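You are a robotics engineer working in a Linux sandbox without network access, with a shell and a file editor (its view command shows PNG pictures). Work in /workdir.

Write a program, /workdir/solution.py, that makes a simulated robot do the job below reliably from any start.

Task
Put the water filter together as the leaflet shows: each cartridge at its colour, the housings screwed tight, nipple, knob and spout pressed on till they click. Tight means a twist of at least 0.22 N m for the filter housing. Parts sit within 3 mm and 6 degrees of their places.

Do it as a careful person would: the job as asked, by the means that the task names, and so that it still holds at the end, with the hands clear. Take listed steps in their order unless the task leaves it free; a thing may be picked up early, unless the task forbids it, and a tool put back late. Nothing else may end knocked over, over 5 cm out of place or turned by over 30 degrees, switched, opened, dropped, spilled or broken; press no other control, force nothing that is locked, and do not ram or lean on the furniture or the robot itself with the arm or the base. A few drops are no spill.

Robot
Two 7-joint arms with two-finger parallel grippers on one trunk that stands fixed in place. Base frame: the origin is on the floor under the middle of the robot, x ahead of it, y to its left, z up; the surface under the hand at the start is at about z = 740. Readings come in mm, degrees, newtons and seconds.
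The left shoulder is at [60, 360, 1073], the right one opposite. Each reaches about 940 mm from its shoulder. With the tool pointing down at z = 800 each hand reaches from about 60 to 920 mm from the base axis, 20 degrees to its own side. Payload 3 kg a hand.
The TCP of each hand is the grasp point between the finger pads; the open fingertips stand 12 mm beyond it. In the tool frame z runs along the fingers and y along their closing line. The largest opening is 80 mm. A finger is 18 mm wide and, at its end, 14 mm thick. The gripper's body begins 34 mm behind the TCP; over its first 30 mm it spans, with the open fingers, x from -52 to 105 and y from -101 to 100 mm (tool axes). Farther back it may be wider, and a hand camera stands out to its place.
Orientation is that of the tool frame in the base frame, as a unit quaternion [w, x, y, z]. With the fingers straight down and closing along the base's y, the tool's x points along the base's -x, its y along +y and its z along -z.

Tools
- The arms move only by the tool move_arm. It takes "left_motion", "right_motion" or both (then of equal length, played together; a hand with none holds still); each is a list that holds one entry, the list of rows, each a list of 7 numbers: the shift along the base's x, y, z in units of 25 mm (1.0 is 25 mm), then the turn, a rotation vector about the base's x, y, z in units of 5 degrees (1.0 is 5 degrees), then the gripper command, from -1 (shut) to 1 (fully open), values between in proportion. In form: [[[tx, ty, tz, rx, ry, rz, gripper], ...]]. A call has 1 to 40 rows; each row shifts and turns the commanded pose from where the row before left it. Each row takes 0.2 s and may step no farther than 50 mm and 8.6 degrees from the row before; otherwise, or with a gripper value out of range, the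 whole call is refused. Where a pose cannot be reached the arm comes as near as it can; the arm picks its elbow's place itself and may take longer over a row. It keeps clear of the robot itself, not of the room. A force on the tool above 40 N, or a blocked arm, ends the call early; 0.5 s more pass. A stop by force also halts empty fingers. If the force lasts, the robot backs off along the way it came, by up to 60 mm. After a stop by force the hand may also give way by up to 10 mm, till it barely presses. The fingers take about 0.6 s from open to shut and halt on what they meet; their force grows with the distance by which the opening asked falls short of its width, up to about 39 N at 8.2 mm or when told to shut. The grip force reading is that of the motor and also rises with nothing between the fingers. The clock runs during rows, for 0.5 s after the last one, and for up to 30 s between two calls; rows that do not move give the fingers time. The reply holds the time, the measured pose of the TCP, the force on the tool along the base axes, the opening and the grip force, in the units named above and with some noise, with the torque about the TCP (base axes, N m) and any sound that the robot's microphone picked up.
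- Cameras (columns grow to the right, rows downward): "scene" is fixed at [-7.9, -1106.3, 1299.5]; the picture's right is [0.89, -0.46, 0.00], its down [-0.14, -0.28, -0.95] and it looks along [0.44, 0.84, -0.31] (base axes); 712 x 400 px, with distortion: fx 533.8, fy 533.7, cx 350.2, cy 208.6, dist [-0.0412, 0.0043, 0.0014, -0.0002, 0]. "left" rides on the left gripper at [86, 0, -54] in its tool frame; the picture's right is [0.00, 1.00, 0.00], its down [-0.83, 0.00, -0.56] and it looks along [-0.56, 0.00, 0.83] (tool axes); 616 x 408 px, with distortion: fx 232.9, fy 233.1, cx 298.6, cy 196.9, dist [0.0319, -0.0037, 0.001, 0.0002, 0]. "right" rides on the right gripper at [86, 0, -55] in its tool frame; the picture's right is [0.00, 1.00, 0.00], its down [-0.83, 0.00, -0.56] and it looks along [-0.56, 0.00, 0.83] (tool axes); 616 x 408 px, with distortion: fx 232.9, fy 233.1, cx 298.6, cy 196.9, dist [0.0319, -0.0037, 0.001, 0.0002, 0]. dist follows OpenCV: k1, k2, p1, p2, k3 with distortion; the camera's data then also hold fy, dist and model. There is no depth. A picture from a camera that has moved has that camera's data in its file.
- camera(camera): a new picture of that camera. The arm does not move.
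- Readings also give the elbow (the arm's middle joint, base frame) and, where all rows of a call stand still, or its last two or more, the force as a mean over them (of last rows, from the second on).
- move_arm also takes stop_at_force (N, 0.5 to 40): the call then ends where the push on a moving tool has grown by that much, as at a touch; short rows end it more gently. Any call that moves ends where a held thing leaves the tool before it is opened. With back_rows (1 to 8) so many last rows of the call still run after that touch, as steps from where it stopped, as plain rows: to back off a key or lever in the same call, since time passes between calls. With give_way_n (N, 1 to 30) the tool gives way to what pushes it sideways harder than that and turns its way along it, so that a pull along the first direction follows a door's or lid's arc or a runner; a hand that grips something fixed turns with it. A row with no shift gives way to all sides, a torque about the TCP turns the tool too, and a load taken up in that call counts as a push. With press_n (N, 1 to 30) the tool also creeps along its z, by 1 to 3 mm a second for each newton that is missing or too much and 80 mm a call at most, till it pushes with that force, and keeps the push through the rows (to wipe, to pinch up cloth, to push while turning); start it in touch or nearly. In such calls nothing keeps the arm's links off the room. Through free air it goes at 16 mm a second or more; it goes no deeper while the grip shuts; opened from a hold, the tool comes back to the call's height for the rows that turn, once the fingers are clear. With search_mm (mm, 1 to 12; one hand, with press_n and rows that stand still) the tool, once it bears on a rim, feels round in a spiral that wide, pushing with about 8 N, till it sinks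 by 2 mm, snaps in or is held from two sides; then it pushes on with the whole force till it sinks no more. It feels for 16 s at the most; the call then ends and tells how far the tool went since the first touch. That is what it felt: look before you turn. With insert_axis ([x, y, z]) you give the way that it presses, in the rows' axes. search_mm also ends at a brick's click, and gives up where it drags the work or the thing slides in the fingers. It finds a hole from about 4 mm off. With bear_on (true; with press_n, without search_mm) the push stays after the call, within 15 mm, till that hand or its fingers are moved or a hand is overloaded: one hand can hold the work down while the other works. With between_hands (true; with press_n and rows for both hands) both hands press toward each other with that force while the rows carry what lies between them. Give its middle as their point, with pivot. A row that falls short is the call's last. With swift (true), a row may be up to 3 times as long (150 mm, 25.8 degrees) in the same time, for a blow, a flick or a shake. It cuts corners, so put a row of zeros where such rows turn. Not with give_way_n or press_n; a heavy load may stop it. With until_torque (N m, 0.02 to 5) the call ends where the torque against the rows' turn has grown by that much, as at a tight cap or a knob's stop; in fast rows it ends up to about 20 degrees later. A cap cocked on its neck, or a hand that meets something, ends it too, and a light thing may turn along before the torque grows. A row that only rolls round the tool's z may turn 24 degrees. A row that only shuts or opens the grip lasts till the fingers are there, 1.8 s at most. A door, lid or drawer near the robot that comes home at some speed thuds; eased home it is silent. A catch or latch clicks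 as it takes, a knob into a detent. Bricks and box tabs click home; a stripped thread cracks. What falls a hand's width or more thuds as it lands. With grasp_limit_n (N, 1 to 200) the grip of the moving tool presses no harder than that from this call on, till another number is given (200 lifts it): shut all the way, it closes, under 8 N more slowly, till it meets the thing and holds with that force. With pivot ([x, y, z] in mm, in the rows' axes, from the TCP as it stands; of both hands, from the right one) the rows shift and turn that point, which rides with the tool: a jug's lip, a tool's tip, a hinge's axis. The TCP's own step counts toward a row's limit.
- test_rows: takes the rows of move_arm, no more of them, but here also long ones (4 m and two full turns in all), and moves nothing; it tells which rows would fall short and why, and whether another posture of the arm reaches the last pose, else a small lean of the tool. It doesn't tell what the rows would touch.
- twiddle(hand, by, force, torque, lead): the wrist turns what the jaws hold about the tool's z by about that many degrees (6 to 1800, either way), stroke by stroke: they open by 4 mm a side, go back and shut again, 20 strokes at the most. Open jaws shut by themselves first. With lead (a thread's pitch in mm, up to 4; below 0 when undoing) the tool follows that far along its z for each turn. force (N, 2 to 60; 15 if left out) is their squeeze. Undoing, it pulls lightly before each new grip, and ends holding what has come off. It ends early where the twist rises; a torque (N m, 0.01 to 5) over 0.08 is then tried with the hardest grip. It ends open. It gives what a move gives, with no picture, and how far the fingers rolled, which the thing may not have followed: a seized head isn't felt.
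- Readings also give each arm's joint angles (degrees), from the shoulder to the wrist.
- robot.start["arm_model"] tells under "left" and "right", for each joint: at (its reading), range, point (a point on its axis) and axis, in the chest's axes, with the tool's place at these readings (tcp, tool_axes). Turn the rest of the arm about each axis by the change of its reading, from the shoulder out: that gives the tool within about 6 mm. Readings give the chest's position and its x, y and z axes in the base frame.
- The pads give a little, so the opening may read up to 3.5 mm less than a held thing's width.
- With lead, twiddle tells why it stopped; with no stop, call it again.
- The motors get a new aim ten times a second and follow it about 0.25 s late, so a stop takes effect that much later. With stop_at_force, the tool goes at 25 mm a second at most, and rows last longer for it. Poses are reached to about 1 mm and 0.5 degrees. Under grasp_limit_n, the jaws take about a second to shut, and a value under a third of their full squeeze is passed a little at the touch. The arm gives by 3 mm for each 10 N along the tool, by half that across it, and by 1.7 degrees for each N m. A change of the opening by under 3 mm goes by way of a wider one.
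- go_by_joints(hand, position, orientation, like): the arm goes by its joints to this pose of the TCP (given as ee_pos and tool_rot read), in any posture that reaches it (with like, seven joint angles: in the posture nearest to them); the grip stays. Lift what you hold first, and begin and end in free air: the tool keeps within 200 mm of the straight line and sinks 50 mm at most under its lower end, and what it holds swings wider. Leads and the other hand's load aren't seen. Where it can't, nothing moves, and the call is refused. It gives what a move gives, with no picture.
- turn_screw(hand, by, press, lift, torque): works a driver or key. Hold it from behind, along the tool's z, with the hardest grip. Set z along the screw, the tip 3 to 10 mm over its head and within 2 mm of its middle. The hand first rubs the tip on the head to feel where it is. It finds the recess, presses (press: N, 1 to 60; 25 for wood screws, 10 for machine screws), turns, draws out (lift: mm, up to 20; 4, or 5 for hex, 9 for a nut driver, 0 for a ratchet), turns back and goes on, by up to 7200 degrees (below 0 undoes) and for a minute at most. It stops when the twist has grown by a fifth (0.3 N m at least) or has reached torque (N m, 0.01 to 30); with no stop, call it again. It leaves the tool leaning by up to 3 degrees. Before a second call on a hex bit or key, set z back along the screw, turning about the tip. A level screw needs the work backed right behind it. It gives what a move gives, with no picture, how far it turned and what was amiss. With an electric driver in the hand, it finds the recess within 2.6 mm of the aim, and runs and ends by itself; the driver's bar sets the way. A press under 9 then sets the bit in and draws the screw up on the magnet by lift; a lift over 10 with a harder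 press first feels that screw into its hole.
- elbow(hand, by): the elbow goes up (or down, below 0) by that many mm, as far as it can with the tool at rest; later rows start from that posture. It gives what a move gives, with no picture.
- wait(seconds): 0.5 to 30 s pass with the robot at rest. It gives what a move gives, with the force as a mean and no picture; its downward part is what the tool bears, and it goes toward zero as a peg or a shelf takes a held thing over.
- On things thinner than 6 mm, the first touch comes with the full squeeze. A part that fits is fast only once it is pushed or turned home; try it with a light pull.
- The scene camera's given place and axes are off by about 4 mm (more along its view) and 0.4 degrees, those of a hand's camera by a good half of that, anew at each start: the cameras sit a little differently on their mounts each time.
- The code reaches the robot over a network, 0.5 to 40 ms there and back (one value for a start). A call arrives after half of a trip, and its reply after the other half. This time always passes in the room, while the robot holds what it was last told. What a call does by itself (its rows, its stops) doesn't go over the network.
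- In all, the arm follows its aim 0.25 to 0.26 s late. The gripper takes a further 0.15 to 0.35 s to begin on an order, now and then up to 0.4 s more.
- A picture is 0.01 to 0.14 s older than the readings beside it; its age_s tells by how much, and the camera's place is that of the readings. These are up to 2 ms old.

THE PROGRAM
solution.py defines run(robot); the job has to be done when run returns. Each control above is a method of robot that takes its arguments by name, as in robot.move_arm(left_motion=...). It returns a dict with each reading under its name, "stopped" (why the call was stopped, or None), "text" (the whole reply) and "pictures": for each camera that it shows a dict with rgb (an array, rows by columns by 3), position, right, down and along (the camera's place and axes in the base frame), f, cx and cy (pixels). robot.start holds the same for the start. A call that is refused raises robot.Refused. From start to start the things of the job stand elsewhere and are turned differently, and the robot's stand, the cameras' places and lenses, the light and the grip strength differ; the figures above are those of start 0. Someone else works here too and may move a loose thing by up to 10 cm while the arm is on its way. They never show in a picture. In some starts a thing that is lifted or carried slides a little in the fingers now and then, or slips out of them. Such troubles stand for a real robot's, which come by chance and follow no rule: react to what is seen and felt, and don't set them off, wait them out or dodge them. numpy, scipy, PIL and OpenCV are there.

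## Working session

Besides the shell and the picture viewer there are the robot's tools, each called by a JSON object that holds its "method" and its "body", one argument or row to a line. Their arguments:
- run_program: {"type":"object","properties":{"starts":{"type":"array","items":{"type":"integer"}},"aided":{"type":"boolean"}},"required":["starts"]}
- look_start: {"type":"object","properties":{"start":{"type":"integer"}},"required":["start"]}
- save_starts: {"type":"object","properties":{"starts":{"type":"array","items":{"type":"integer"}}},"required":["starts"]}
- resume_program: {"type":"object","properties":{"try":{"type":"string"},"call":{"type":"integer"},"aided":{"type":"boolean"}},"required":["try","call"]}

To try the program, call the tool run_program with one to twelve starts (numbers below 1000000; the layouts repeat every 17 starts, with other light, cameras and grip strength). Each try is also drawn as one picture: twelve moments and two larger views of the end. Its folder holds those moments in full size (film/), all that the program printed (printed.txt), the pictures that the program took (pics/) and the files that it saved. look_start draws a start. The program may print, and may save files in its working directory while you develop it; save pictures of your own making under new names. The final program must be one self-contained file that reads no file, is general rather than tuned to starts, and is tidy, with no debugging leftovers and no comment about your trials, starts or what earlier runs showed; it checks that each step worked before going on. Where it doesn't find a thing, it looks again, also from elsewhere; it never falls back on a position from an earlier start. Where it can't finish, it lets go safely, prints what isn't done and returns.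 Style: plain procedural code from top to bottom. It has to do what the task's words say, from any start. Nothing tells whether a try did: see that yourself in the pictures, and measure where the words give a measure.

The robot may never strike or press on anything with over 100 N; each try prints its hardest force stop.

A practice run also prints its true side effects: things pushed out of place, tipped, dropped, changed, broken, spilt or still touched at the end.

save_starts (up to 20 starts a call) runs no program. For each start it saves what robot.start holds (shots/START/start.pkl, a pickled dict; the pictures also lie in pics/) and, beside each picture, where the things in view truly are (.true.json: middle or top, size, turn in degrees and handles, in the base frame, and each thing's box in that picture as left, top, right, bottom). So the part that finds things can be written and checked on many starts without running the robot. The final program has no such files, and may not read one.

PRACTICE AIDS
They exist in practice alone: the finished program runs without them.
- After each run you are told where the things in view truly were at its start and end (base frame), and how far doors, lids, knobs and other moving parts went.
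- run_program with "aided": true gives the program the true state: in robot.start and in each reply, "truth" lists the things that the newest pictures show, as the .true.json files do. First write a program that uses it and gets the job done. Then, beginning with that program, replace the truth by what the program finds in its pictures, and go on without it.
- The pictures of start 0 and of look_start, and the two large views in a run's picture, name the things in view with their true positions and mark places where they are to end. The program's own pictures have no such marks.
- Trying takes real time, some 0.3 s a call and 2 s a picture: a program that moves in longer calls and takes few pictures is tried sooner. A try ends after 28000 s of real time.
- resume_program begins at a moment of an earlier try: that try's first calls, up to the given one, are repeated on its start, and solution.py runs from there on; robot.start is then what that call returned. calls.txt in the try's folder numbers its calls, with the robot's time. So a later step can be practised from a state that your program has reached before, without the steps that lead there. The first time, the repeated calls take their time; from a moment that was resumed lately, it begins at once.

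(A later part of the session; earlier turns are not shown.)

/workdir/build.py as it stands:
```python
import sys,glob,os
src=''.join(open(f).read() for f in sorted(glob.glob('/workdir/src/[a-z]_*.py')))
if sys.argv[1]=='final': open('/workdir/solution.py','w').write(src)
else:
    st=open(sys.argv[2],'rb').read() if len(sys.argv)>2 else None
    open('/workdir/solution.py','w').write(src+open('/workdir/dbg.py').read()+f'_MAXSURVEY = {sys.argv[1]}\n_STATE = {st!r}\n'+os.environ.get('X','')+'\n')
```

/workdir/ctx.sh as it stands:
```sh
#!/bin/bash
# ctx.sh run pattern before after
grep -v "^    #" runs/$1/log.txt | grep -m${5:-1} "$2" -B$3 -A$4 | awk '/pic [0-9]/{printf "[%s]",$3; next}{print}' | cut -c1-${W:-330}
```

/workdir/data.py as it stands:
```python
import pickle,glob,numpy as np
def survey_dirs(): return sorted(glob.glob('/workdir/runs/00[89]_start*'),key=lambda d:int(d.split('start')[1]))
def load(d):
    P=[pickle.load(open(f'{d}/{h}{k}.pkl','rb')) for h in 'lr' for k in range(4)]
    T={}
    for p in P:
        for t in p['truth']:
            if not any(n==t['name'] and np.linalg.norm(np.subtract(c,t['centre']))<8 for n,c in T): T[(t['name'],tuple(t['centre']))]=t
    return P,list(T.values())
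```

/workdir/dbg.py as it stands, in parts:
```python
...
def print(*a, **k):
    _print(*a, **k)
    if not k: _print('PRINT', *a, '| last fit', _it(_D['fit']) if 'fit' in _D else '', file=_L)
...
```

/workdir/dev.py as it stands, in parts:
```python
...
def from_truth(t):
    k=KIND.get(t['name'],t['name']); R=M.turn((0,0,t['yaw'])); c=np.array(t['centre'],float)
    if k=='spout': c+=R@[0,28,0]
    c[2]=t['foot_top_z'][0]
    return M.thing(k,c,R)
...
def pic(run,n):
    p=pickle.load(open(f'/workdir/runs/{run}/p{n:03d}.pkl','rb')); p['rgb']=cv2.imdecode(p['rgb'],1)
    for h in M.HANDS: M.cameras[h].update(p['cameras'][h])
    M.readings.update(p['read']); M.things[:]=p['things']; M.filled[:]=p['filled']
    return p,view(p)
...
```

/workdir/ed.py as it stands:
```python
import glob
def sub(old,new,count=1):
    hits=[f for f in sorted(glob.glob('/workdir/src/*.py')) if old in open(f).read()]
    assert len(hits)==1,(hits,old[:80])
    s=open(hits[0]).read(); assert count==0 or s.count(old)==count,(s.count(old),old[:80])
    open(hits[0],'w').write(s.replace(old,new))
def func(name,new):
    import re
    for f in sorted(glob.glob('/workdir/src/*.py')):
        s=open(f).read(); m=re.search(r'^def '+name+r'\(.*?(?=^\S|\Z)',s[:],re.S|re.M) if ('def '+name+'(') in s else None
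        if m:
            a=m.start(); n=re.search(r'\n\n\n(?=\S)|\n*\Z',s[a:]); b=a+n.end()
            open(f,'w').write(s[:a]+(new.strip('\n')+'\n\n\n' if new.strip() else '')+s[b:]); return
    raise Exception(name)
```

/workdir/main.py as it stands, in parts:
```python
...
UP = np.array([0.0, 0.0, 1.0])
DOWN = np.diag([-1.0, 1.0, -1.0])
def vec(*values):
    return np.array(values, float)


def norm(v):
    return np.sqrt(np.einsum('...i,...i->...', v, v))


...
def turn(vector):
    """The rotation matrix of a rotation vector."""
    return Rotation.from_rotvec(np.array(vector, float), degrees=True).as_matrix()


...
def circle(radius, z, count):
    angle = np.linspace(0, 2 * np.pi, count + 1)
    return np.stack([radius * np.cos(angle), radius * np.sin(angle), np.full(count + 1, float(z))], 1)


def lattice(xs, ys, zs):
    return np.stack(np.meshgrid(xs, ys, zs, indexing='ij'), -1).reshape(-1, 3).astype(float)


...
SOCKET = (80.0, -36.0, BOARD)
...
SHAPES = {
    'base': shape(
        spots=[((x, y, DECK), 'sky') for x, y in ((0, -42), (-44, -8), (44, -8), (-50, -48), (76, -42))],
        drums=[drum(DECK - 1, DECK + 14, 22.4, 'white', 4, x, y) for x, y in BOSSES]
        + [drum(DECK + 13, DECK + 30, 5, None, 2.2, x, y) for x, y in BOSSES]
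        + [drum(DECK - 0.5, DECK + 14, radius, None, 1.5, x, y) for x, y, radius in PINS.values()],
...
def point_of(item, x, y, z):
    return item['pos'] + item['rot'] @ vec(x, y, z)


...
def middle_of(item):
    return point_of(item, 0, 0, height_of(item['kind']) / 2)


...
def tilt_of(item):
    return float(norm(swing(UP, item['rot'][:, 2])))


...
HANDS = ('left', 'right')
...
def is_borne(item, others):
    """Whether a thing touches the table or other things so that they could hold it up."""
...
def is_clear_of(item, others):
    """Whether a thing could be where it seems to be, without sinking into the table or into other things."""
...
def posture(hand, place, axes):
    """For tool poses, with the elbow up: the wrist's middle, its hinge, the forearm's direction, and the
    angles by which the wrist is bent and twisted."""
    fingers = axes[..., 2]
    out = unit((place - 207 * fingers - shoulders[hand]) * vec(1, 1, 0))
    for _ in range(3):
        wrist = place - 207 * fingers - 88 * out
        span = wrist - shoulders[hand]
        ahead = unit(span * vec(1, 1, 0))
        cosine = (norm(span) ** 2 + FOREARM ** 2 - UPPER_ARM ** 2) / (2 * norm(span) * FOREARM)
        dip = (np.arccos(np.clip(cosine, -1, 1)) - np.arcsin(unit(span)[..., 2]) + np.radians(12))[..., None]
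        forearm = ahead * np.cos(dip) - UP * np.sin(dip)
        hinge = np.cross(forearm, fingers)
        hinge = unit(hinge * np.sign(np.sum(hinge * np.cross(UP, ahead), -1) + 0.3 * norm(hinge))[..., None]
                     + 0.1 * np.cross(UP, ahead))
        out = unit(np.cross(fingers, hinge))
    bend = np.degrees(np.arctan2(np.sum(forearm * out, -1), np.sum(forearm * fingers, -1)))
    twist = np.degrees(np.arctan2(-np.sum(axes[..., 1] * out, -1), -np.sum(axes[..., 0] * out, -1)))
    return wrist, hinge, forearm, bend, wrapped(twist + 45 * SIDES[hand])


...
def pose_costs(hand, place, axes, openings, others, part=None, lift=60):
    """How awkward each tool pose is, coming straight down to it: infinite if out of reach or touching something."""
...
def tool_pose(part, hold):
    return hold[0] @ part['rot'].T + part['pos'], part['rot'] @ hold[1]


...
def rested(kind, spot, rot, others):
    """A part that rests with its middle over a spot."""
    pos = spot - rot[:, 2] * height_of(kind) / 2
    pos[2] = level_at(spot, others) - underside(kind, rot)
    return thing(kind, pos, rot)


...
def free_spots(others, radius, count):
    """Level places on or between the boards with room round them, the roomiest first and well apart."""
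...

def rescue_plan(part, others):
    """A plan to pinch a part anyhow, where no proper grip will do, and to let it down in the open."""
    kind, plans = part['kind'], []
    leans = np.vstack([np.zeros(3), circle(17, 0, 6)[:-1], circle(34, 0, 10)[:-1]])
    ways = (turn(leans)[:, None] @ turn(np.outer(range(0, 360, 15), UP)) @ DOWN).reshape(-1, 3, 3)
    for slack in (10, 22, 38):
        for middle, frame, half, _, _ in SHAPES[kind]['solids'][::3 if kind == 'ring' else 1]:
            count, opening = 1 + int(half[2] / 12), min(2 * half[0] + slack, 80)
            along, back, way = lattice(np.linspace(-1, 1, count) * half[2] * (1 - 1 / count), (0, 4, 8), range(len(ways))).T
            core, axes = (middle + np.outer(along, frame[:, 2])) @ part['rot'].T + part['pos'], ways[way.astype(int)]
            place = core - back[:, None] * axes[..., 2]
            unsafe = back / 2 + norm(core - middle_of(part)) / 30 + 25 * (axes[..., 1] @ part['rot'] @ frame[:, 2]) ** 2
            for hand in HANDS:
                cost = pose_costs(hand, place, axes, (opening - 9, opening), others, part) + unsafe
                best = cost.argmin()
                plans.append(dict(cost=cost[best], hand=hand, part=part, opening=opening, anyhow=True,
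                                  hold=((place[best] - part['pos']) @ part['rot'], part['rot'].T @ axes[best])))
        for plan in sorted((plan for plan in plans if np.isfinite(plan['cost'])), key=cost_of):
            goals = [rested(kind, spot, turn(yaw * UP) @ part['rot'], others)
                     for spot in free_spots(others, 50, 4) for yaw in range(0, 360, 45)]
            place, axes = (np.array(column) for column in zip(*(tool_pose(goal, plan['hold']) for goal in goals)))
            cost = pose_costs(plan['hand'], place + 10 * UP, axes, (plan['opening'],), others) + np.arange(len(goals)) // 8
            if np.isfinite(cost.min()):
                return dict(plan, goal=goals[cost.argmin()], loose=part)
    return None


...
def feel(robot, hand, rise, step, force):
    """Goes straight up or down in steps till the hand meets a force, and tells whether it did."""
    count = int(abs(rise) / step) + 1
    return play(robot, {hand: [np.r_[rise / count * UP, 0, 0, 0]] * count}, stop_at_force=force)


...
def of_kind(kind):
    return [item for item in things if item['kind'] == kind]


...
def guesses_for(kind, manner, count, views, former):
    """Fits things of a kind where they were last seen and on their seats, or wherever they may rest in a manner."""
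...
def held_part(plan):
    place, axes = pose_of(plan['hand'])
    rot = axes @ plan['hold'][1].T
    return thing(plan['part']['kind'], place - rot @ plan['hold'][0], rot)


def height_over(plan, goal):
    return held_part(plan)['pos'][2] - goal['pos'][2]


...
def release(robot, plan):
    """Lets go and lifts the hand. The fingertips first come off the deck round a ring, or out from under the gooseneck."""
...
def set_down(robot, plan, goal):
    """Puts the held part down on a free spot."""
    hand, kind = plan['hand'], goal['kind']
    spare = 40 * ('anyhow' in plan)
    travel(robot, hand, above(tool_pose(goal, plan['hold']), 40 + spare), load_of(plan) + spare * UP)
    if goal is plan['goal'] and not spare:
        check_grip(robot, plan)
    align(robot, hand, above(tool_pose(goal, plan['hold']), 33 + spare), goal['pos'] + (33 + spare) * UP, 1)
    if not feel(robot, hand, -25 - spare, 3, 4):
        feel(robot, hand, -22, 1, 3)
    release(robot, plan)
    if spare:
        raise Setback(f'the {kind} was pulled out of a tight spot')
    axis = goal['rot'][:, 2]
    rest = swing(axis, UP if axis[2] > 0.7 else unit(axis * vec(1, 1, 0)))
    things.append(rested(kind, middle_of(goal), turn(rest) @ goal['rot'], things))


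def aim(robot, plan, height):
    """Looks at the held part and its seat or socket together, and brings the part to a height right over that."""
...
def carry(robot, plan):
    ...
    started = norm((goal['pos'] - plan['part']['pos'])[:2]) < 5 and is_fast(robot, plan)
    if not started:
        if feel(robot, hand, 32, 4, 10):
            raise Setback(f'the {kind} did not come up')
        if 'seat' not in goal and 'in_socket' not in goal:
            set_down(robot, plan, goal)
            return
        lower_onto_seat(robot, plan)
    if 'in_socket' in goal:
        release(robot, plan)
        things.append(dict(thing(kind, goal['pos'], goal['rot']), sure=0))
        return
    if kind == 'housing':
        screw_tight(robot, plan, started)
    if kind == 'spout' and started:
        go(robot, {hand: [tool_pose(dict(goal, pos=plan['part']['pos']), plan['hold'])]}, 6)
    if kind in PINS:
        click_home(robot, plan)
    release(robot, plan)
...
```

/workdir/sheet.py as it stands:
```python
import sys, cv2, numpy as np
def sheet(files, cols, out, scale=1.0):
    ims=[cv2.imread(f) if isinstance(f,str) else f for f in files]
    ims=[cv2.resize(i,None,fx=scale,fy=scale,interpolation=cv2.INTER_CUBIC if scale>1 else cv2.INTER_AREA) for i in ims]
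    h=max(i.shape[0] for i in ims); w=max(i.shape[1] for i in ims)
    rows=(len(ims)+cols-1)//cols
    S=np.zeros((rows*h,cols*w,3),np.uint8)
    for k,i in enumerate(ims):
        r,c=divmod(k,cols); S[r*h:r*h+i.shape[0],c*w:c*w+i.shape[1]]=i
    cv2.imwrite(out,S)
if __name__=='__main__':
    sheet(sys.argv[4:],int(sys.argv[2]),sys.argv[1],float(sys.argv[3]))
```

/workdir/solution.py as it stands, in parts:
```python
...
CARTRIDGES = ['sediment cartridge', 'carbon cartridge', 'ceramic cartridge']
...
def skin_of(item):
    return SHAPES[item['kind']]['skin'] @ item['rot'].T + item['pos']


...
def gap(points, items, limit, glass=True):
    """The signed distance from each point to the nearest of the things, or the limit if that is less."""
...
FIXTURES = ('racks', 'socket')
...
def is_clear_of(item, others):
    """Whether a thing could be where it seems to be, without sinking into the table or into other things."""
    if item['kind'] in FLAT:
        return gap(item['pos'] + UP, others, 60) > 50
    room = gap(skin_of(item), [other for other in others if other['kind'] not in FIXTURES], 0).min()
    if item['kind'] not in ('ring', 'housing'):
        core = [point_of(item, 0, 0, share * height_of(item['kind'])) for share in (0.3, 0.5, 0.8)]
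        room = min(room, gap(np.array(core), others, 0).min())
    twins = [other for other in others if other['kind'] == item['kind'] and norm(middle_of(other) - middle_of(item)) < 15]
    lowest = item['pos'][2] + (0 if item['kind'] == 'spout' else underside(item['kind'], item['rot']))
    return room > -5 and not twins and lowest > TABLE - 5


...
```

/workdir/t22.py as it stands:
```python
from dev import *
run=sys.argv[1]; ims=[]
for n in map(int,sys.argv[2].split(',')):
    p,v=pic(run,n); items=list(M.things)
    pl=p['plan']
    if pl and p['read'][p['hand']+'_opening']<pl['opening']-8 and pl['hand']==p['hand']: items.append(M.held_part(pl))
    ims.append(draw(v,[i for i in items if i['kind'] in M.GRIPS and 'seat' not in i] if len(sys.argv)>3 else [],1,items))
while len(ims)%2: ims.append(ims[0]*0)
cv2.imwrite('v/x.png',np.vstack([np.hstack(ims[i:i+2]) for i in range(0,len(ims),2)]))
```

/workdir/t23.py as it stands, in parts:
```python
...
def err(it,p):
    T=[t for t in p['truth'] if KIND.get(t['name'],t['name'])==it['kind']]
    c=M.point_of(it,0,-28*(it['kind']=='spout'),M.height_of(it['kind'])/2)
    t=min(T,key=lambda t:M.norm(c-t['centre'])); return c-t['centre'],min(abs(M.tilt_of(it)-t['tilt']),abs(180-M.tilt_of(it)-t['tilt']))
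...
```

```bash
cd /workdir; grep -B34 -A0 "PRINT Looking" runs/019_start36/log.txt | grep -v "pic " | cut -c1-200; W=200 ./ctx.sh 019_start36 "PRINT Looking" 0 26 | tail -12
```

```text
    #26 t667 l 12  p[551.3 403.7 1054.0] F[0 0 0] o79.9 j[-12 6 8 110 -2 87 -3] e1378 
    #29 t669 l 6  p[736.4 406.1 1036.5] F[-1 0 -0] o79.9 j[-11 36 11 70 -7 88 -0] e1283 
    #32 t672 l 8  p[734.7 94.7 1036.7] F[-0 1 -0] o79.9 j[13 51 15 45 -6 98 24] e1211 
    #35 t674 l 6  p[550.5 96.4 1054.2] F[-0 -1 0] o79.9 j[7 17 20 98 5 88 26] e1352 
SURVEY 7 real431 MISSING housing hou [824 -132 748] t0 0.59 | nip [598 -132 748] t0 0.64 | spo [673 -296 748] t1 0.65 | kno [536 -165 740] t0 0.83
CARRY #37 real431 housing right c3.3 h117 [824 -132 865] lean0 yaw96 -> [681 66 894] lean0 yaw99 ('housing', 0.0, 25.0, 37.0)
    #38 t685 l 18  p[400.0 639.2 1120.4] F[0 -0 -0] o79.9 j[-22 -22 -16 133 -6 68 -34] e1396 
    #39 t690 r 20  p[824.0 -131.3 927.0] F[0 1 1] o80.4 j[2 67 38 41 -35 80 -69] e1140 
 close housing [824.1 -132.0 747.6] t0.0 m0.68 s0.8 sure0.52 err[0.1 -1.0 -0.4] truetilt0 yaw97.0 moved [0.6 -0.4 0.0]
    #41 t692 r 2  p[824.4 -130.9 914.9] F[-1 0 1] o69.7 j[2 67 38 42 -35 78 -69] e1133 
    #42 t694 r 10 stop_=6 p[824.5 -131.1 868.6] F[-1 -1 1] o69.7 j[2 70 36 43 -36 74 -69] e1116 
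    #43 t695 r 2  p[824.0 -132.1 864.8] F[-0 0 -0] o69.7 j[1 70 36 44 -36 73 -69] e1117 
    #44 t697 r 1 grasp=200 p[823.8 -132.3 865.0] F[1 -0 0] o52.6 j[1 70 36 46 -36 72 -69] e1119 
    #45 t699 r 9 stop_=10 p[824.0 -132.6 897.6] F[-0 0 -0] o52.6 j[1 67 37 45 -35 75 -69] e1135 
    #46 t702 r 14  p[680.0 67.2 1030.1] F[-1 1 -1] o52.5 j[9 50 46 61 -34 81 -51] e1231 
 inhand shift[-0.1 -0.0 -0.4] turn[0.1 -0.1 -0.0] m0.71 err[0.0 -0.8 0.5] truetilt0 yaw100.0
 base base [695.7 85.7 740.3] t0.0 m0.43 s0.4 sure0.23 err[-1.3 -1.3 0.3] truetilt0 yaw141.0 h141.7
    #48 t704 r 3  p[680.8 65.4 1023.1] F[-1 -0 11] o52.5 j[8 50 46 62 -34 80 -52] e1232 
    #49 t705 r 1  p[680.8 65.5 1023.1] F[0 -0 11] o52.5 j[8 50 46 62 -34 80 -52] e1232 
    #50 t706 r 1  p[680.6 65.9 1023.0] F[0 0 11] o52.5 j[8 50 46 62 -34 80 -51] e1232 
    #51 t706 r 1  p[680.1 65.9 1022.6] F[0 0 10] o52.5 j[8 50 46 63 -34 80 -51] e1231 
    #52 t707 r 1  p[679.7 65.8 1022.6] F[-0 0 10] o52.5 j[8 50 46 63 -34 79 -51] e1230 
    #53 t708 r 11 stop_=4 p[679.8 66.0 1022.4] F[0 -1 1] o52.5 j[8 50 46 63 -34 79 -51] e1230 stopped in row 3 (right hand): touch
PRINT Looking again: the housing did not go over the cartridge | last fit base [695.7 85.4 740.3] t0.0 m0.45 s0.4 sure0.62 err[-1.3 -1.6 0.3] truetilt0 yaw141.0
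PRINT Looking again: the housing did not go over the cartridge | last fit base [695.7 85.4 740.3] t0.0 m0.45 s0.4 sure0.62 err[-1.3 -1.6 0.3] truetilt0 yaw141.0
[27][28][29][30][31][32][33][34][35][36][37][38][39][40][41][42]SURVEY 7 real510  nip [598 -132 748] t0 0.74 | spo [673 -296 749] t1 0.62 | hou [823 -133 748] t0 0.44 | kno [536 -164 740] t0 0.78 | ho
[43][44][45] study housing [823.0 -133.1 747.3] t0.0 m0.63 s2.9 sure0.52 err[0.0 -0.2 -0.7] truetilt0 yaw97.0 [-0.00 -0.00 1.00]
[46][47][48] study housing [680.7 64.7 779.5] t8.4 m0.56 s2.3 sure0.48 err[-0.3 -0.0 -1.2] truetilt9 yaw-176.0 [0.05 -0.14 0.99]
CARRY #100 real531 housing left c-22.8 h117 [686 49 895] lean8 yaw-71 -> [681 66 894] lean0 yaw-76 ('housing', 0.0, 25.0, 37.0)
```

```bash
cd /workdir; cat > t33.py <<'E'
from t23 import *
from main import *
run='019_start36'
for n in (8,16,24):
    views=[pic(run,i)[1] for i in range(n-7,n+1)]; p,_=pic(run,25)
    G=guesses_for('housing','as before',1,views,[])
    for g in sorted(G,key=lambda g:-g['sure'])[:3]: print(n,g['pos'],round(tilt_of(g),1),round(g['sure'],2),is_borne(g,things),is_clear_of(g,things),err(g,p)[0])
E
OMP_NUM_THREADS=1 python3 t33.py
```

```text
8 [681.6   63.54 779.04] 9.0 0.58 True False [ 0.13 -0.22 -1.74]
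8 [681.31  62.45 778.99] 6.0 0.39 True False [ 1.2   4.52 -1.35]
8 [683.77  63.02 777.16] 9.1 0.26 True False [-11.17   3.52  -3.64]
16 [681.86  65.34 779.29] 9.5 0.59 True False [ 0.19  0.86 -1.57]
16 [681.89  65.34 779.26] 9.5 0.59 True False [ 0.2   0.86 -1.6 ]
16 [683.38  64.57 777.38] 7.4 0.29 True True [-7.59  3.19 -3.14]
24 [680.91  63.51 779.28] 9.2 0.64 True False [-0.   -0.17 -1.52]
24 [681.07  63.56 779.31] 8.8 0.52 True False [ 0.21  0.36 -1.44]
24 [681.73  62.81 778.16] 0.0 0.36 True True [-4.27  7.81 -1.84]
```

```bash
cd /workdir; cat > e8.py <<'E'
from ed import *
sub("""    room = gap(skin_of(item), [other for other in others if other['kind'] not in FIXTURES], 0).min()
""","""    yielding = FIXTURES + tuple(CARTRIDGES) * (item['kind'] == 'housing')
    room = gap(skin_of(item), [other for other in others if other['kind'] not in yielding], 0).min()
""")
E
python3 e8.py; python3 build.py 5 runs/017_start37/state302.pkl; echo "STEPS[4:]=[]" >> solution.py
```

```text
(no output)
```

{"method": "resume_program", "body": {
  "try": "017_start37",
  "call": 313,
  "aided": true
}}

```text
start 37: the program ran to its end; ended at 819 s after 51 calls; force stops 0; side effects: none; picture: runs/020_start37/film.png
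truly, at the start (base frame, mm): filter base middle [509.0, 114.0, 771.0], turned 170.0 degrees; sealing ring middle [465.0, 467.0, 758.0], turned -88.0 degrees; sediment cartridge middle [596.0, 296.0, 800.0], turned -88.0 degrees; sealing ring middle [468.0, 379.0, 758.0], turned -88.0 degrees; carbon cartridge middle [620.0, 482.0, 800.0], turned -134.0 degrees; sealing ring middle [471.0, 291.0, 758.0], turned -88.0 degrees; ceramic cartridge middle [554.0, 353.0, 800.0], turned 97.0 degrees; filter housing middle [624.0, -164.0, 811.0], turned -16.0 degrees; filter housing middle [620.0, -282.0, 811.0], turned 46.0 degrees; filter housing middle [758.0, -475.0, 767.0], turned -135.0 degrees; hose nipple middle [472.0, -179.0, 770.0], turned 60.0 degrees; flow knob middle [519.0, -296.0, 759.0], turned -54.0 degrees; swivel spout middle [492.0, -369.0, 838.0], turned -91.0 degrees; parts board middle [558.0, -289.0, 757.0], turned -91.0 degrees; parts board middle [553.0, 382.0, 753.0], turned -88.0 degrees
truly, at the end (base frame, mm): filter base middle [507.0, 114.0, 771.0], turned 170.0 degrees; sealing ring middle [503.0, 89.0, 774.0], turned -62.0 degrees; sediment cartridge middle [588.0, 73.0, 838.0], turned 86.0 degrees; sealing ring middle [417.0, 103.0, 774.0], turned -87.0 degrees; carbon cartridge middle [502.0, 87.0, 838.0], turned -134.0 degrees; sealing ring middle [588.0, 73.0, 774.0], turned -84.0 degrees; ceramic cartridge middle [417.0, 103.0, 838.0], turned 100.0 degrees; filter housing middle [588.0, 73.0, 840.0], turned -24.0 degrees; filter housing middle [503.0, 88.0, 840.0], turned 60.0 degrees; filter housing middle [417.0, 103.0, 840.0], turned -108.0 degrees; hose nipple middle [618.0, 138.0, 794.0], turned -1.0 degrees; flow knob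 middle [519.0, -296.0, 759.0], turned -54.0 degrees; swivel spout middle [492.0, -369.0, 838.0], turned -91.0 degrees
The water filter is put together.
```

```bash
cd /workdir; W=200 ./ctx.sh 020_start37 "SURVEY" 0 60; python3 build.py 6 runs/017_start43/state373.pkl
```

```text
SURVEY 9 real462  spo [522 -374 748] t2 0.63 | kno [520 -295 748] t0 0.88 | nip [583 65 903] t0 0.78
CARRY #13 real463 nipple left c11.4 h19 [583 66 922] lean15 yaw-117 -> [619 138 792] lean15 yaw-162 ('nipple', -105.0, -45.0, 32.0)
[9] close nipple [583.1 65.2 902.7] t0.0 m0.77 s0.9 sure0.61 err[0.1 0.2 -0.2] truetilt0 yaw44.0 moved [0.0 -0.3 0.0]
[10] inhand shift[0.3 0.0 0.1] turn[0.1 0.3 -0.2] m0.62 err[1.4 0.4 0.6] truetilt0 yaw0.0
 base base [507.2 112.9 740.4] t0.0 m0.94 s0.2 sure0.20 err[0.2 -0.1 0.4] truetilt0 yaw170.0 h169.8
[11] base base [507.5 113.1 740.4] t0.0 m0.90 s0.2 sure0.33 err[0.5 -0.9 0.4] truetilt0 yaw170.0 h169.6
 onseat nipple [618.9 138.5 772.5] t0.2 m0.78 s0.9 sure0.62 err[0.8 0.5 0.6] truetilt0 yaw-1.0 off [-0.0 0.1 0.1]
[12][13][14][15][16][17][18][19]SURVEY 10 real509  spo [523 -372 748] t2 0.61 | kno [520 -295 748] t0 0.87
PRINT The water filter is put together. | last fit knob [519.4 -295.0 748.0] t0.0 m0.92 s4.3 sure0.00 err[0.4 1.0 0.0] truetilt0 yaw-54.0
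```

{"method": "resume_program", "body": {
  "try": "017_start43",
  "call": 383,
  "aided": true
}}

```text
start 43: the program ran to its end; ended at 1072 s after 111 calls; force stops 0; side effects: none; picture: runs/021_start43/film.png
truly, at the start (base frame, mm): filter base middle [478.0, -63.0, 771.0], turned 100.0 degrees; sealing ring middle [444.0, 360.0, 758.0], turned -93.0 degrees; sediment cartridge middle [554.0, 214.0, 800.0], turned 11.0 degrees; sealing ring middle [440.0, 273.0, 758.0], turned -93.0 degrees; carbon cartridge middle [647.0, 467.0, 757.0], turned 2.0 degrees; sealing ring middle [435.0, 185.0, 758.0], turned -93.0 degrees; ceramic cartridge middle [532.0, 278.0, 800.0], turned -147.0 degrees; filter housing middle [660.0, -279.0, 811.0], turned -90.0 degrees; filter housing middle [668.0, -365.0, 811.0], turned 130.0 degrees; filter housing middle [657.0, -529.0, 803.0], turned 11.0 degrees; hose nipple middle [468.0, -275.0, 770.0], turned 149.0 degrees; flow knob middle [443.0, -385.0, 759.0], turned 41.0 degrees; swivel spout middle [493.0, -445.0, 838.0], turned -90.0 degrees; parts board middle [525.0, 268.0, 753.0], turned -93.0 degrees; leaflet middle [840.0, -38.0, 873.0], turned -92.0 degrees; parts board middle [558.0, -365.0, 757.0], turned -90.0 degrees
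truly, at the end (base frame, mm): filter base middle [475.0, -65.0, 771.0], turned 100.0 degrees; sealing ring middle [465.0, -155.0, 774.0], turned -98.0 degrees; sediment cartridge middle [465.0, -155.0, 838.0], turned 13.0 degrees; sealing ring middle [449.0, -70.0, 774.0], turned -68.0 degrees; carbon cartridge middle [450.0, -70.0, 838.0], turned 131.0 degrees; sealing ring middle [435.0, 15.0, 774.0], turned -88.0 degrees; ceramic cartridge middle [435.0, 16.0, 838.0], turned -149.0 degrees; filter housing middle [464.0, -155.0, 840.0], turned -102.0 degrees; filter housing middle [450.0, -69.0, 840.0], turned 125.0 degrees; filter housing middle [435.0, 16.0, 840.0], turned 1.0 degrees; hose nipple middle [536.0, -161.0, 794.0], turned 160.0 degrees; flow knob middle [511.0, -13.0, 783.0], turned 100.0 degrees; swivel spout middle [528.0, 54.0, 863.0], turned 100.0 degrees
Looking again: the spout was pulled out of a tight spot
The water filter is put together.
```

```bash
cd /workdir; W=200 ./ctx.sh 021_start43 "SURVEY" 0 160
```

```text
SURVEY 11 real546  spo [487 -235 776] t90 0.69
CARRY #13 real550 spout right c6.8 h7 [490 -228 776] lean34 yaw-120 -> [650 -393 759] lean34 yaw-75 
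[9] close spout [487.4 -235.0 776.4] t90.1 m0.73 s3.8 sure0.69 err[0.8 -2.9 -0.2] truetilt90 yaw-71.0 moved [0.0 0.0 0.0]
PRINT Looking again: the spout was pulled out of a tight spot | last fit knob [511.0 -13.9 771.8] t0.0 m0.00 s0.0 sure0.00 err[0.0 -0.9 -0.2] truetilt0 yaw100.0
[10][11][12][13][14][15][16][17]SURVEY 11 real607  spo [652 -400 763] t94 0.65
CARRY #40 real611 spout right c22.3 h62 [632 -341 765] lean22 yaw-69 -> [526 -448 807] lean75 yaw-140 
[18] close spout [652.3 -399.6 763.4] t94.0 m0.70 s3.5 sure0.65 err[0.4 -0.0 0.6] truetilt92 yaw111.0 moved [0.0 0.0 0.0]
[19] inhand shift[-0.1 0.0 -0.1] turn[-0.0 -2.5 0.3] m0.76 err[-0.3 -0.5 -0.6] truetilt2 yaw-148.0
[20] inhand shift[1.1 0.5 3.5] turn[0.4 -5.5 -0.2] m0.82 err[7.1 6.2 -3.1] truetilt3 yaw-128.0
[21][22][23] study spout [531.3 -444.0 748.8] t0.3 m0.75 s2.3 sure0.67 err[0.0 -0.2 0.1] truetilt0 yaw-128.0 [-0.00 0.00 1.00]
CARRY #72 real672 spout right c0.7 h151 [531 -443 900] lean0 yaw142 -> [500 48 923] lean0 yaw10 ('spout', 108.0, -45.0, 32.0)
[24] close spout [531.2 -443.8 748.8] t0.3 m0.75 s0.8 sure0.56 err[0.0 0.1 0.1] truetilt0 yaw-128.0 moved [-0.1 0.2 0.0]
[25] inhand shift[-0.0 0.0 -0.0] turn[0.1 -0.1 -0.2] m0.79 err[-0.3 -0.4 0.5] truetilt0 yaw101.0
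 base base [474.4 -65.4 739.9] t0.0 m0.89 s0.1 sure0.16 err[-0.6 -0.4 -0.1] truetilt0 yaw100.0 h99.8
[26] base base [474.5 -65.5 739.9] t0.0 m0.93 s0.1 sure0.18 err[-0.5 -0.5 -0.1] truetilt0 yaw100.0 h99.4
 onseat spout [501.2 48.5 771.8] t0.1 m0.75 s0.9 sure0.59 err[0.6 0.3 -0.7] truetilt0 yaw100.0 off [0.0 0.0 0.0]
[27][28][29][30][31][32][33][34]SURVEY 12 real716  
PRINT The water filter is put together. | last fit spout [500.4 48.3 771.7] t0.1 m0.66 s1.8 sure0.00 err[0.1 -0.6 -0.9] truetilt0 yaw100.0
```

```bash
cd /workdir; sed -n '/pic 19 /,/pic 21 /p' runs/021_start43/log.txt | cut -c1-330 | sed 's/ j\[.*\] e[0-9]*//'; echo; sed -n '/pic 301 /,/pic 303 /p' runs/017_start36/log.txt | cut -c1-330| sed 's/ j\[.*\] e[0-9]*//'; echo; sed -n '/pic 147 /,/CARRY/p' runs/017_start38/log.txt | cut -c1-330| sed 's/ j\[.*\] e[0-9]*//'; python3 t22.py 021_start43 19,20 o
```

```text
  #52 pic 19 right
 inhand shift[-0.1 0.0 -0.1] turn[-0.0 -2.5 0.3] m0.76 err[-0.3 -0.5 -0.6] truetilt2 yaw-148.0
    #53 t953 r 3  p[525.7 -448.7 837.9] F[1 0 -1] o9.9 
    #54 t955 r 40 stop_=7 p[526.5 -448.7 836.5] F[-1 -0 1] o9.9 stopped in row 5 (right hand): touch
    #55 t972 r 4 press=8 searc=4 p[526.8 -446.3 835.4] F[1 -3 8] o9.8 the right tool went since the first touch: [0.5, 2.1, -1.1]
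    #56 t973 r 4  p[526.7 -443.8 851.7] F[0 0 -1] o9.8 
  #57 pic 20 right
 inhand shift[1.1 0.5 3.5] turn[0.4 -5.5 -0.2] m0.82 err[7.1 6.2 -3.1] truetilt3 yaw-128.0
    #58 t975 r 3  p[526.6 -449.6 838.7] F[-0 1 -0] o9.8 
    #59 t976 r 1  p[525.6 -448.9 838.4] F[-0 0 0] o9.8 
    #60 t978 r 40 stop_=7 p[525.3 -449.1 834.2] F[0 -0 -0] o9.8 stopped in row 8 (right hand): touch
    #61 t986 r 4 press=8 searc=4 p[523.0 -450.6 807.1] F[1 0 0] o9.8 the right tool went since the first touch: [-2.2, -1.3, -27.1] | stopped in row 4 (right hand): it sank and bears again, or is held from two sides
    #62 t987 r 1 grasp=200 p[523.0 -450.6 807.1] F[-1 0 0] o26.4 
    #63 t989 r 9  p[492.4 -474.6 869.9] F[0 0 0] o26.4 
    #64 t998 r 40  p[532.3 -446.7 968.6] F[-0 0 -0] o80.0 
    #65 t999 r 4  p[531.2 -446.1 925.2] F[0 0 -0] o80.0 
    #66 t1001 r elbow by=300 p[531.3 -446.1 925.2] F[-0 -0 -0] o80.0 right hand out of reach, approached as far as the arm can: row 1
  #67 pic 21 right

  #909 pic 301 right
 inhand shift[1.6 -0.4 1.0] turn[0.3 -1.5 0.3] m0.68 err[1.0 -0.6 -1.1] truetilt1 yaw-117.0
    #910 t1949 r 3  p[670.2 -299.9 877.7] F[0 -1 -0] o9.9 
    #911 t1949 r 1  p[669.7 -300.6 877.6] F[-0 0 -1] o9.9 
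    #912 t1952 r 40 stop_=7 p[670.6 -301.0 874.3] F[-0 1 0] o9.9 stopped in row 8 (right hand): touch
    #913 t1969 r 4 press=8 searc=4 p[670.1 -298.3 872.8] F[1 -1 7] o9.9 the right tool went since the first touch: [-0.1, 2.5, -1.5]
    #914 t1970 r 4  p[669.6 -297.7 888.7] F[0 0 -0] o9.9 
  #915 pic 302 right
 inhand shift[1.5 -0.5 1.0] turn[0.5 -1.7 0.3] m0.70 err[1.9 4.4 -1.6] truetilt2 yaw-107.0
    #916 t1972 r 2  p[671.6 -299.3 876.3] F[1 0 -2] o9.9 
    #917 t1974 r 40 stop_=7 p[671.6 -299.4 872.9] F[1 -1 1] o9.9 stopped in row 9 (right hand): touch
    #918 t1991 r 4 press=8 searc=4 p[669.1 -302.2 871.8] F[1 -1 7] o9.9 the right tool went since the first touch: [-2.7, -2.8, -1.1]
    #919 t1993 r 4  p[667.9 -300.8 887.4] F[-1 1 0] o9.9 
  #920 pic 303 right

  #542 pic 147 left
 inhand shift[-2.0 -0.1 0.5] turn[0.1 1.0 -0.5] m0.65 err[-0.4 -2.4 -1.6] truetilt2 yaw-92.0
    #543 t1326 l 3  p[565.4 -277.2 841.9] F[-0 1 -0] o9.9 
    #544 t1327 l 1  p[566.1 -275.9 841.8] F[-1 -0 -0] o9.9 
    #545 t1328 l 1  p[566.0 -276.0 841.9] F[-0 1 -1] o9.9 
    #546 t1328 l 1  p[565.3 -277.0 841.6] F[-1 -0 -0] o9.9 
    #547 t1331 l 40 stop_=7 p[565.4 -277.1 837.4] F[0 -1 1] o9.9 stopped in row 9 (left hand): touch
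    #548 t1337 l 4 press=8 searc=4 p[567.9 -274.0 822.6] F[0 0 1] o9.9 the left tool went since the first touch: [2.7, 2.9, -14.9] | stopped in row 4 (left hand): it sank and bears again, or is held from two sides
    #549 t1338 l 1 grasp=200 p[567.9 -274.0 822.5] F[-0 1 -0] o26.9 
    #550 t1341 l 9  p[575.1 -235.9 889.2] F[1 -0 0] o26.9 
CARRY #550 real3063 spout right c3.6 h151 [565 -282 898] lean0 yaw20 -> [613 51 923] lean0 yaw24 ('spout', 108.0, -45.0, 32.0)
```

View /workdir/v/x.png

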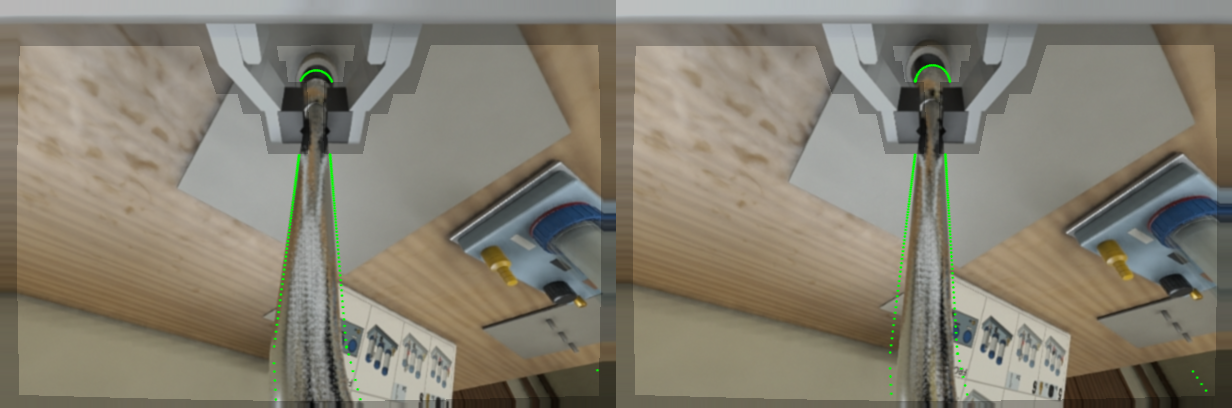

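```bash
cd /workdir; cat > t34.py <<'E'
from dev import *
from main import *
for run,ns in (('021_start43',(10,18,19,20,21,24)),('017_start38',(20,91,146,147,148)),('017_start36',(278,300,301,302,303,315,316)),('017_start41',(156,211,212,213,214))):
  for n in ns:
    p,v=pic(run,n); s=of_kind('socket')
    b=[t for t in p['truth'] if t['name']=='parts board' and t['centre'][1]<0]; sp=[t for t in p['truth'] if 'spout' in t['name']]
    print(run[9:],n,'socket',point_of(s[0],*SOCKET) if s else '', 'board',[(t['centre'],t['yaw']) for t in b],'spout',[(from_truth(t)['pos'],t['tilt']) for t in sp], 'held', held_part(p['plan'])['pos'] if p['read'][p['hand']+'_opening']<15 else '')
E
OMP_NUM_THREADS=1 python3 t34.py
```

```text
43 10 socket  board [([566.0, -364.0, 757.0], -90.0)] spout [(array([ 568.86, -334.03,  742.  ]), 92)] held 
43 18 socket [ 530.88 -444.64  745.93] board [([566.0, -364.0, 757.0], -90.0)] spout [(array([ 568.86, -334.03,  742.  ]), 92)] held 
43 19 socket [ 530.88 -444.64  745.93] board [([566.0, -364.0, 757.0], -90.0)] spout [(array([ 532.84, -443.75,  795.  ]), 2)] held [ 530.89 -445.45  795.35]
43 20 socket [ 530.88 -444.64  745.93] board [([566.0, -364.0, 757.0], -90.0)] spout [(array([ 536.06, -436.24,  791.  ]), 3)] held [ 531.22 -440.1   790.08]
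43 21 socket [ 530.88 -444.64  745.93] board [([566.0, -364.0, 757.0], -90.0)] spout [(array([ 531.06, -443.24,  748.  ]), 0)] held 
43 24 socket [ 530.88 -444.64  745.93] board [([566.0, -364.0, 757.0], -90.0)] spout [(array([ 531.06, -443.24,  748.  ]), 0)] held 
38 20 socket  board [] spout [(array([ 565.  , -279.49,  747.  ]), 1)] held 
38 91 socket [ 565.71 -281.03  746.81] board [([604.0, -201.0, 757.0], -91.0)] spout [(array([ 565.  , -280.49,  747.  ]), 1)] held 
38 146 socket [ 565.66 -280.57  746.55] board [([604.0, -201.0, 757.0], -91.0)] spout [(array([ 693.8, -139.8,  733. ]), 92)] held 
38 147 socket [ 565.66 -280.57  746.55] board [([604.0, -201.0, 757.0], -91.0)] spout [(array([ 566.98, -277.98,  794.  ]), 2)] held [ 566.16 -279.74  795.54]
38 148 socket [ 565.66 -280.57  746.55] board [([604.0, -201.0, 757.0], -91.0)] spout [(array([ 566.98, -279.98,  760.  ]), 1)] held 
36 278 socket [ 672.74 -295.54  746.37] board [([708.0, -215.0, 757.0], -90.0)] spout [(array([ 671., -295.,  747.]), 1)] held 
36 300 socket [ 672.43 -295.41  746.4 ] board [([709.0, -215.0, 757.0], -90.0)] spout [(array([ 590.94, -159.94,  733.  ]), 93)] held 
36 301 socket [ 672.43 -295.41  746.4 ] board [([709.0, -215.0, 757.0], -90.0)] spout [(array([ 672.95, -292.71,  794.  ]), 1)] held [ 672.42 -295.48  794.96]
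36 302 socket [ 672.43 -295.41  746.4 ] board [([709.0, -215.0, 757.0], -90.0)] spout [(array([ 672.78, -291.19,  790.  ]), 2)] held [ 672.03 -292.56  788.78]
36 303 socket [ 672.43 -295.41  746.4 ] board [([709.0, -215.0, 757.0], -90.0)] spout [(array([ 670.79, -293.41,  790.  ]), 1)] held [ 670.8  -295.68  787.65]
36 315 socket [ 673.09 -295.77  746.18] board [([709.0, -215.0, 757.0], -90.0)] spout [(array([ 671.98, -293.02,  795.  ]), 1)] held [ 672.49 -295.72  795.69]
36 316 socket [ 673.09 -295.77  746.18] board [([709.0, -215.0, 757.0], -90.0)] spout [(array([ 657., -296.,  749.]), 12)] held 
41 156 socket [ 554.77 -385.73  745.62] board [([599.0, -309.0, 757.0], -97.0)] spout [(array([ 552.79, -384.41,  747.  ]), 1)] held 
41 211 socket [ 554.58 -385.62  745.43] board [([599.0, -309.0, 757.0], -97.0)] spout [(array([ 500.51, -177.96,  734.  ]), 92)] held 
41 212 socket [ 554.58 -385.62  745.43] board [([599.0, -309.0, 757.0], -97.0)] spout [(array([ 555.85, -384.28,  789.  ]), 1)] held [ 555.62 -385.06  791.76]
41 213 socket [ 554.58 -385.62  745.43] board [([599.0, -309.0, 757.0], -97.0)] spout [(array([ 552.76, -385.94,  790.  ]), 1)] held [ 552.2  -387.02  785.65]
41 214 socket [ 554.58 -385.62  745.43] board [([599.0, -310.0, 757.0], -97.0)] spout [(array([ 557.26, -387.19,  746.  ]), 2)] held 
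```

```bash
cd /workdir; cat > e8.py <<'E'
from ed import *
func('load_of','''
def load_of(plan, spare=0):
    """Points on the held part in the tool frame, or as much farther out as it may hang."""
    return (SHAPES[plan['part']['kind']]['skin'] - plan['hold'][0]) @ plan['hold'][1] + vec(0, 0, spare)
''')
sub("load_of(plan) + spare * UP)","load_of(plan, spare))")
sub("""    for _ in range(3):
        aim(robot, plan, mouth + 4)""","""    for _ in range(4):
        aim(robot, plan, mouth + 4)""")
sub("""    if 'in_socket' in goal:
        release(robot, plan)""","""    if 'in_socket' in goal:
        feel(robot, hand, -height_over(plan, goal) - 3, 1, 6)
        release(robot, plan)""")
func('rescue_plan','''
def pinches(part, others, slack):
    """For each hand and each piece of a part, the cheapest way to pinch it with the fingers so much wider than it."""
    leans = np.vstack([np.zeros(3), circle(17, 0, 6)[:-1], circle(34, 0, 10)[:-1]])
    ways = (turn(leans)[:, None] @ turn(np.outer(range(0, 360, 15), UP)) @ DOWN).reshape(-1, 3, 3)
    plans = []
    for middle, frame, half, _, _ in SHAPES[part['kind']]['solids'][::3 if part['kind'] == 'ring' else 1]:
        count, opening = 1 + int(half[2] / 12), min(2 * half[0] + slack, 80)
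        along, back, way = lattice(np.linspace(-1, 1, count) * half[2] * (1 - 1 / count), (0, 4, 8), range(len(ways))).T
        core, axes = (middle + np.outer(along, frame[:, 2])) @ part['rot'].T + part['pos'], ways[way.astype(int)]
        place = core - back[:, None] * axes[..., 2]
        unsafe = back / 2 + norm(core - middle_of(part)) / 30 + 25 * (axes[..., 1] @ part['rot'] @ frame[:, 2]) ** 2
        for hand in HANDS:
            cost = pose_costs(hand, place, axes, (opening - 9, opening), others, part) + unsafe
            best = cost.argmin()
            plans.append(dict(cost=cost[best], hand=hand, part=part, loose=part, opening=opening, anyhow=True,
                              hold=((place[best] - part['pos']) @ part['rot'], part['rot'].T @ axes[best])))
    return sorted((plan for plan in plans if np.isfinite(plan['cost'])), key=cost_of)


def rescue_plan(part, others):
    """A plan to pinch a part anyhow, where no proper grip will do, and to let it down in the open."""
    spots = free_spots(others, 50, 4)
    for slack in (10, 22, 38):
        for plan in pinches(part, others, slack):
            for spot in spots:
                goals = [rested(part['kind'], spot, turn(yaw * UP) @ part['rot'], others) for yaw in range(0, 360, 45)]
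                place, axes = (np.array(column) for column in zip(*(tool_pose(goal, plan['hold']) for goal in goals)))
                cost = pose_costs(plan['hand'], place + 10 * UP, axes, (plan['opening'],), others)
                if np.isfinite(cost.min()):
                    return dict(plan, goal=goals[cost.argmin()])
    return None
''')
E
python3 e8.py; awk 'length>120{print FILENAME": "FNR": "length}' src/*.py | tr '\n' ' '; X="_DROPS.update(ring=(.25,1),cartridge=(.3,1),housing=(.35,2),nipple=(.5,1),knob=(.5,1),spout=(.8,1))" python3 build.py 22; python3 -m pyflakes main.py 2>&1 | head
```

```text
src/a_shapes.py: 76: 128 src/a_shapes.py: 99: 121 src/b_vision.py: 68: 123 src/b_vision.py: 172: 121 src/b_vision.py: 238: 123 src/b_vision.py: 279: 124 src/c_search.py: 8: 121 src/c_search.py: 88: 125 src/c_search.py: 104: 130 src/c_search.py: 139: 122 src/c_search.py: 153: 123 src/c_search.py: 159: 127 src/c_search.py: 174: 130 src/c_search.py: 175: 125 src/d_plan.py: 26: 122 src/d_plan.py: 141: 123 src/d_plan.py: 160: 121 src/d_plan.py: 181: 127 src/d_plan.py: 297: 127 src/d_plan.py: 298: 126 src/d_plan.py: 321: 137 src/e_move.py: 172: 121 src/e_move.py: 197: 129 src/f_job.py: 46: 123 src/f_job.py: 59: 123 
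python3.13: No module named pyflakes
```

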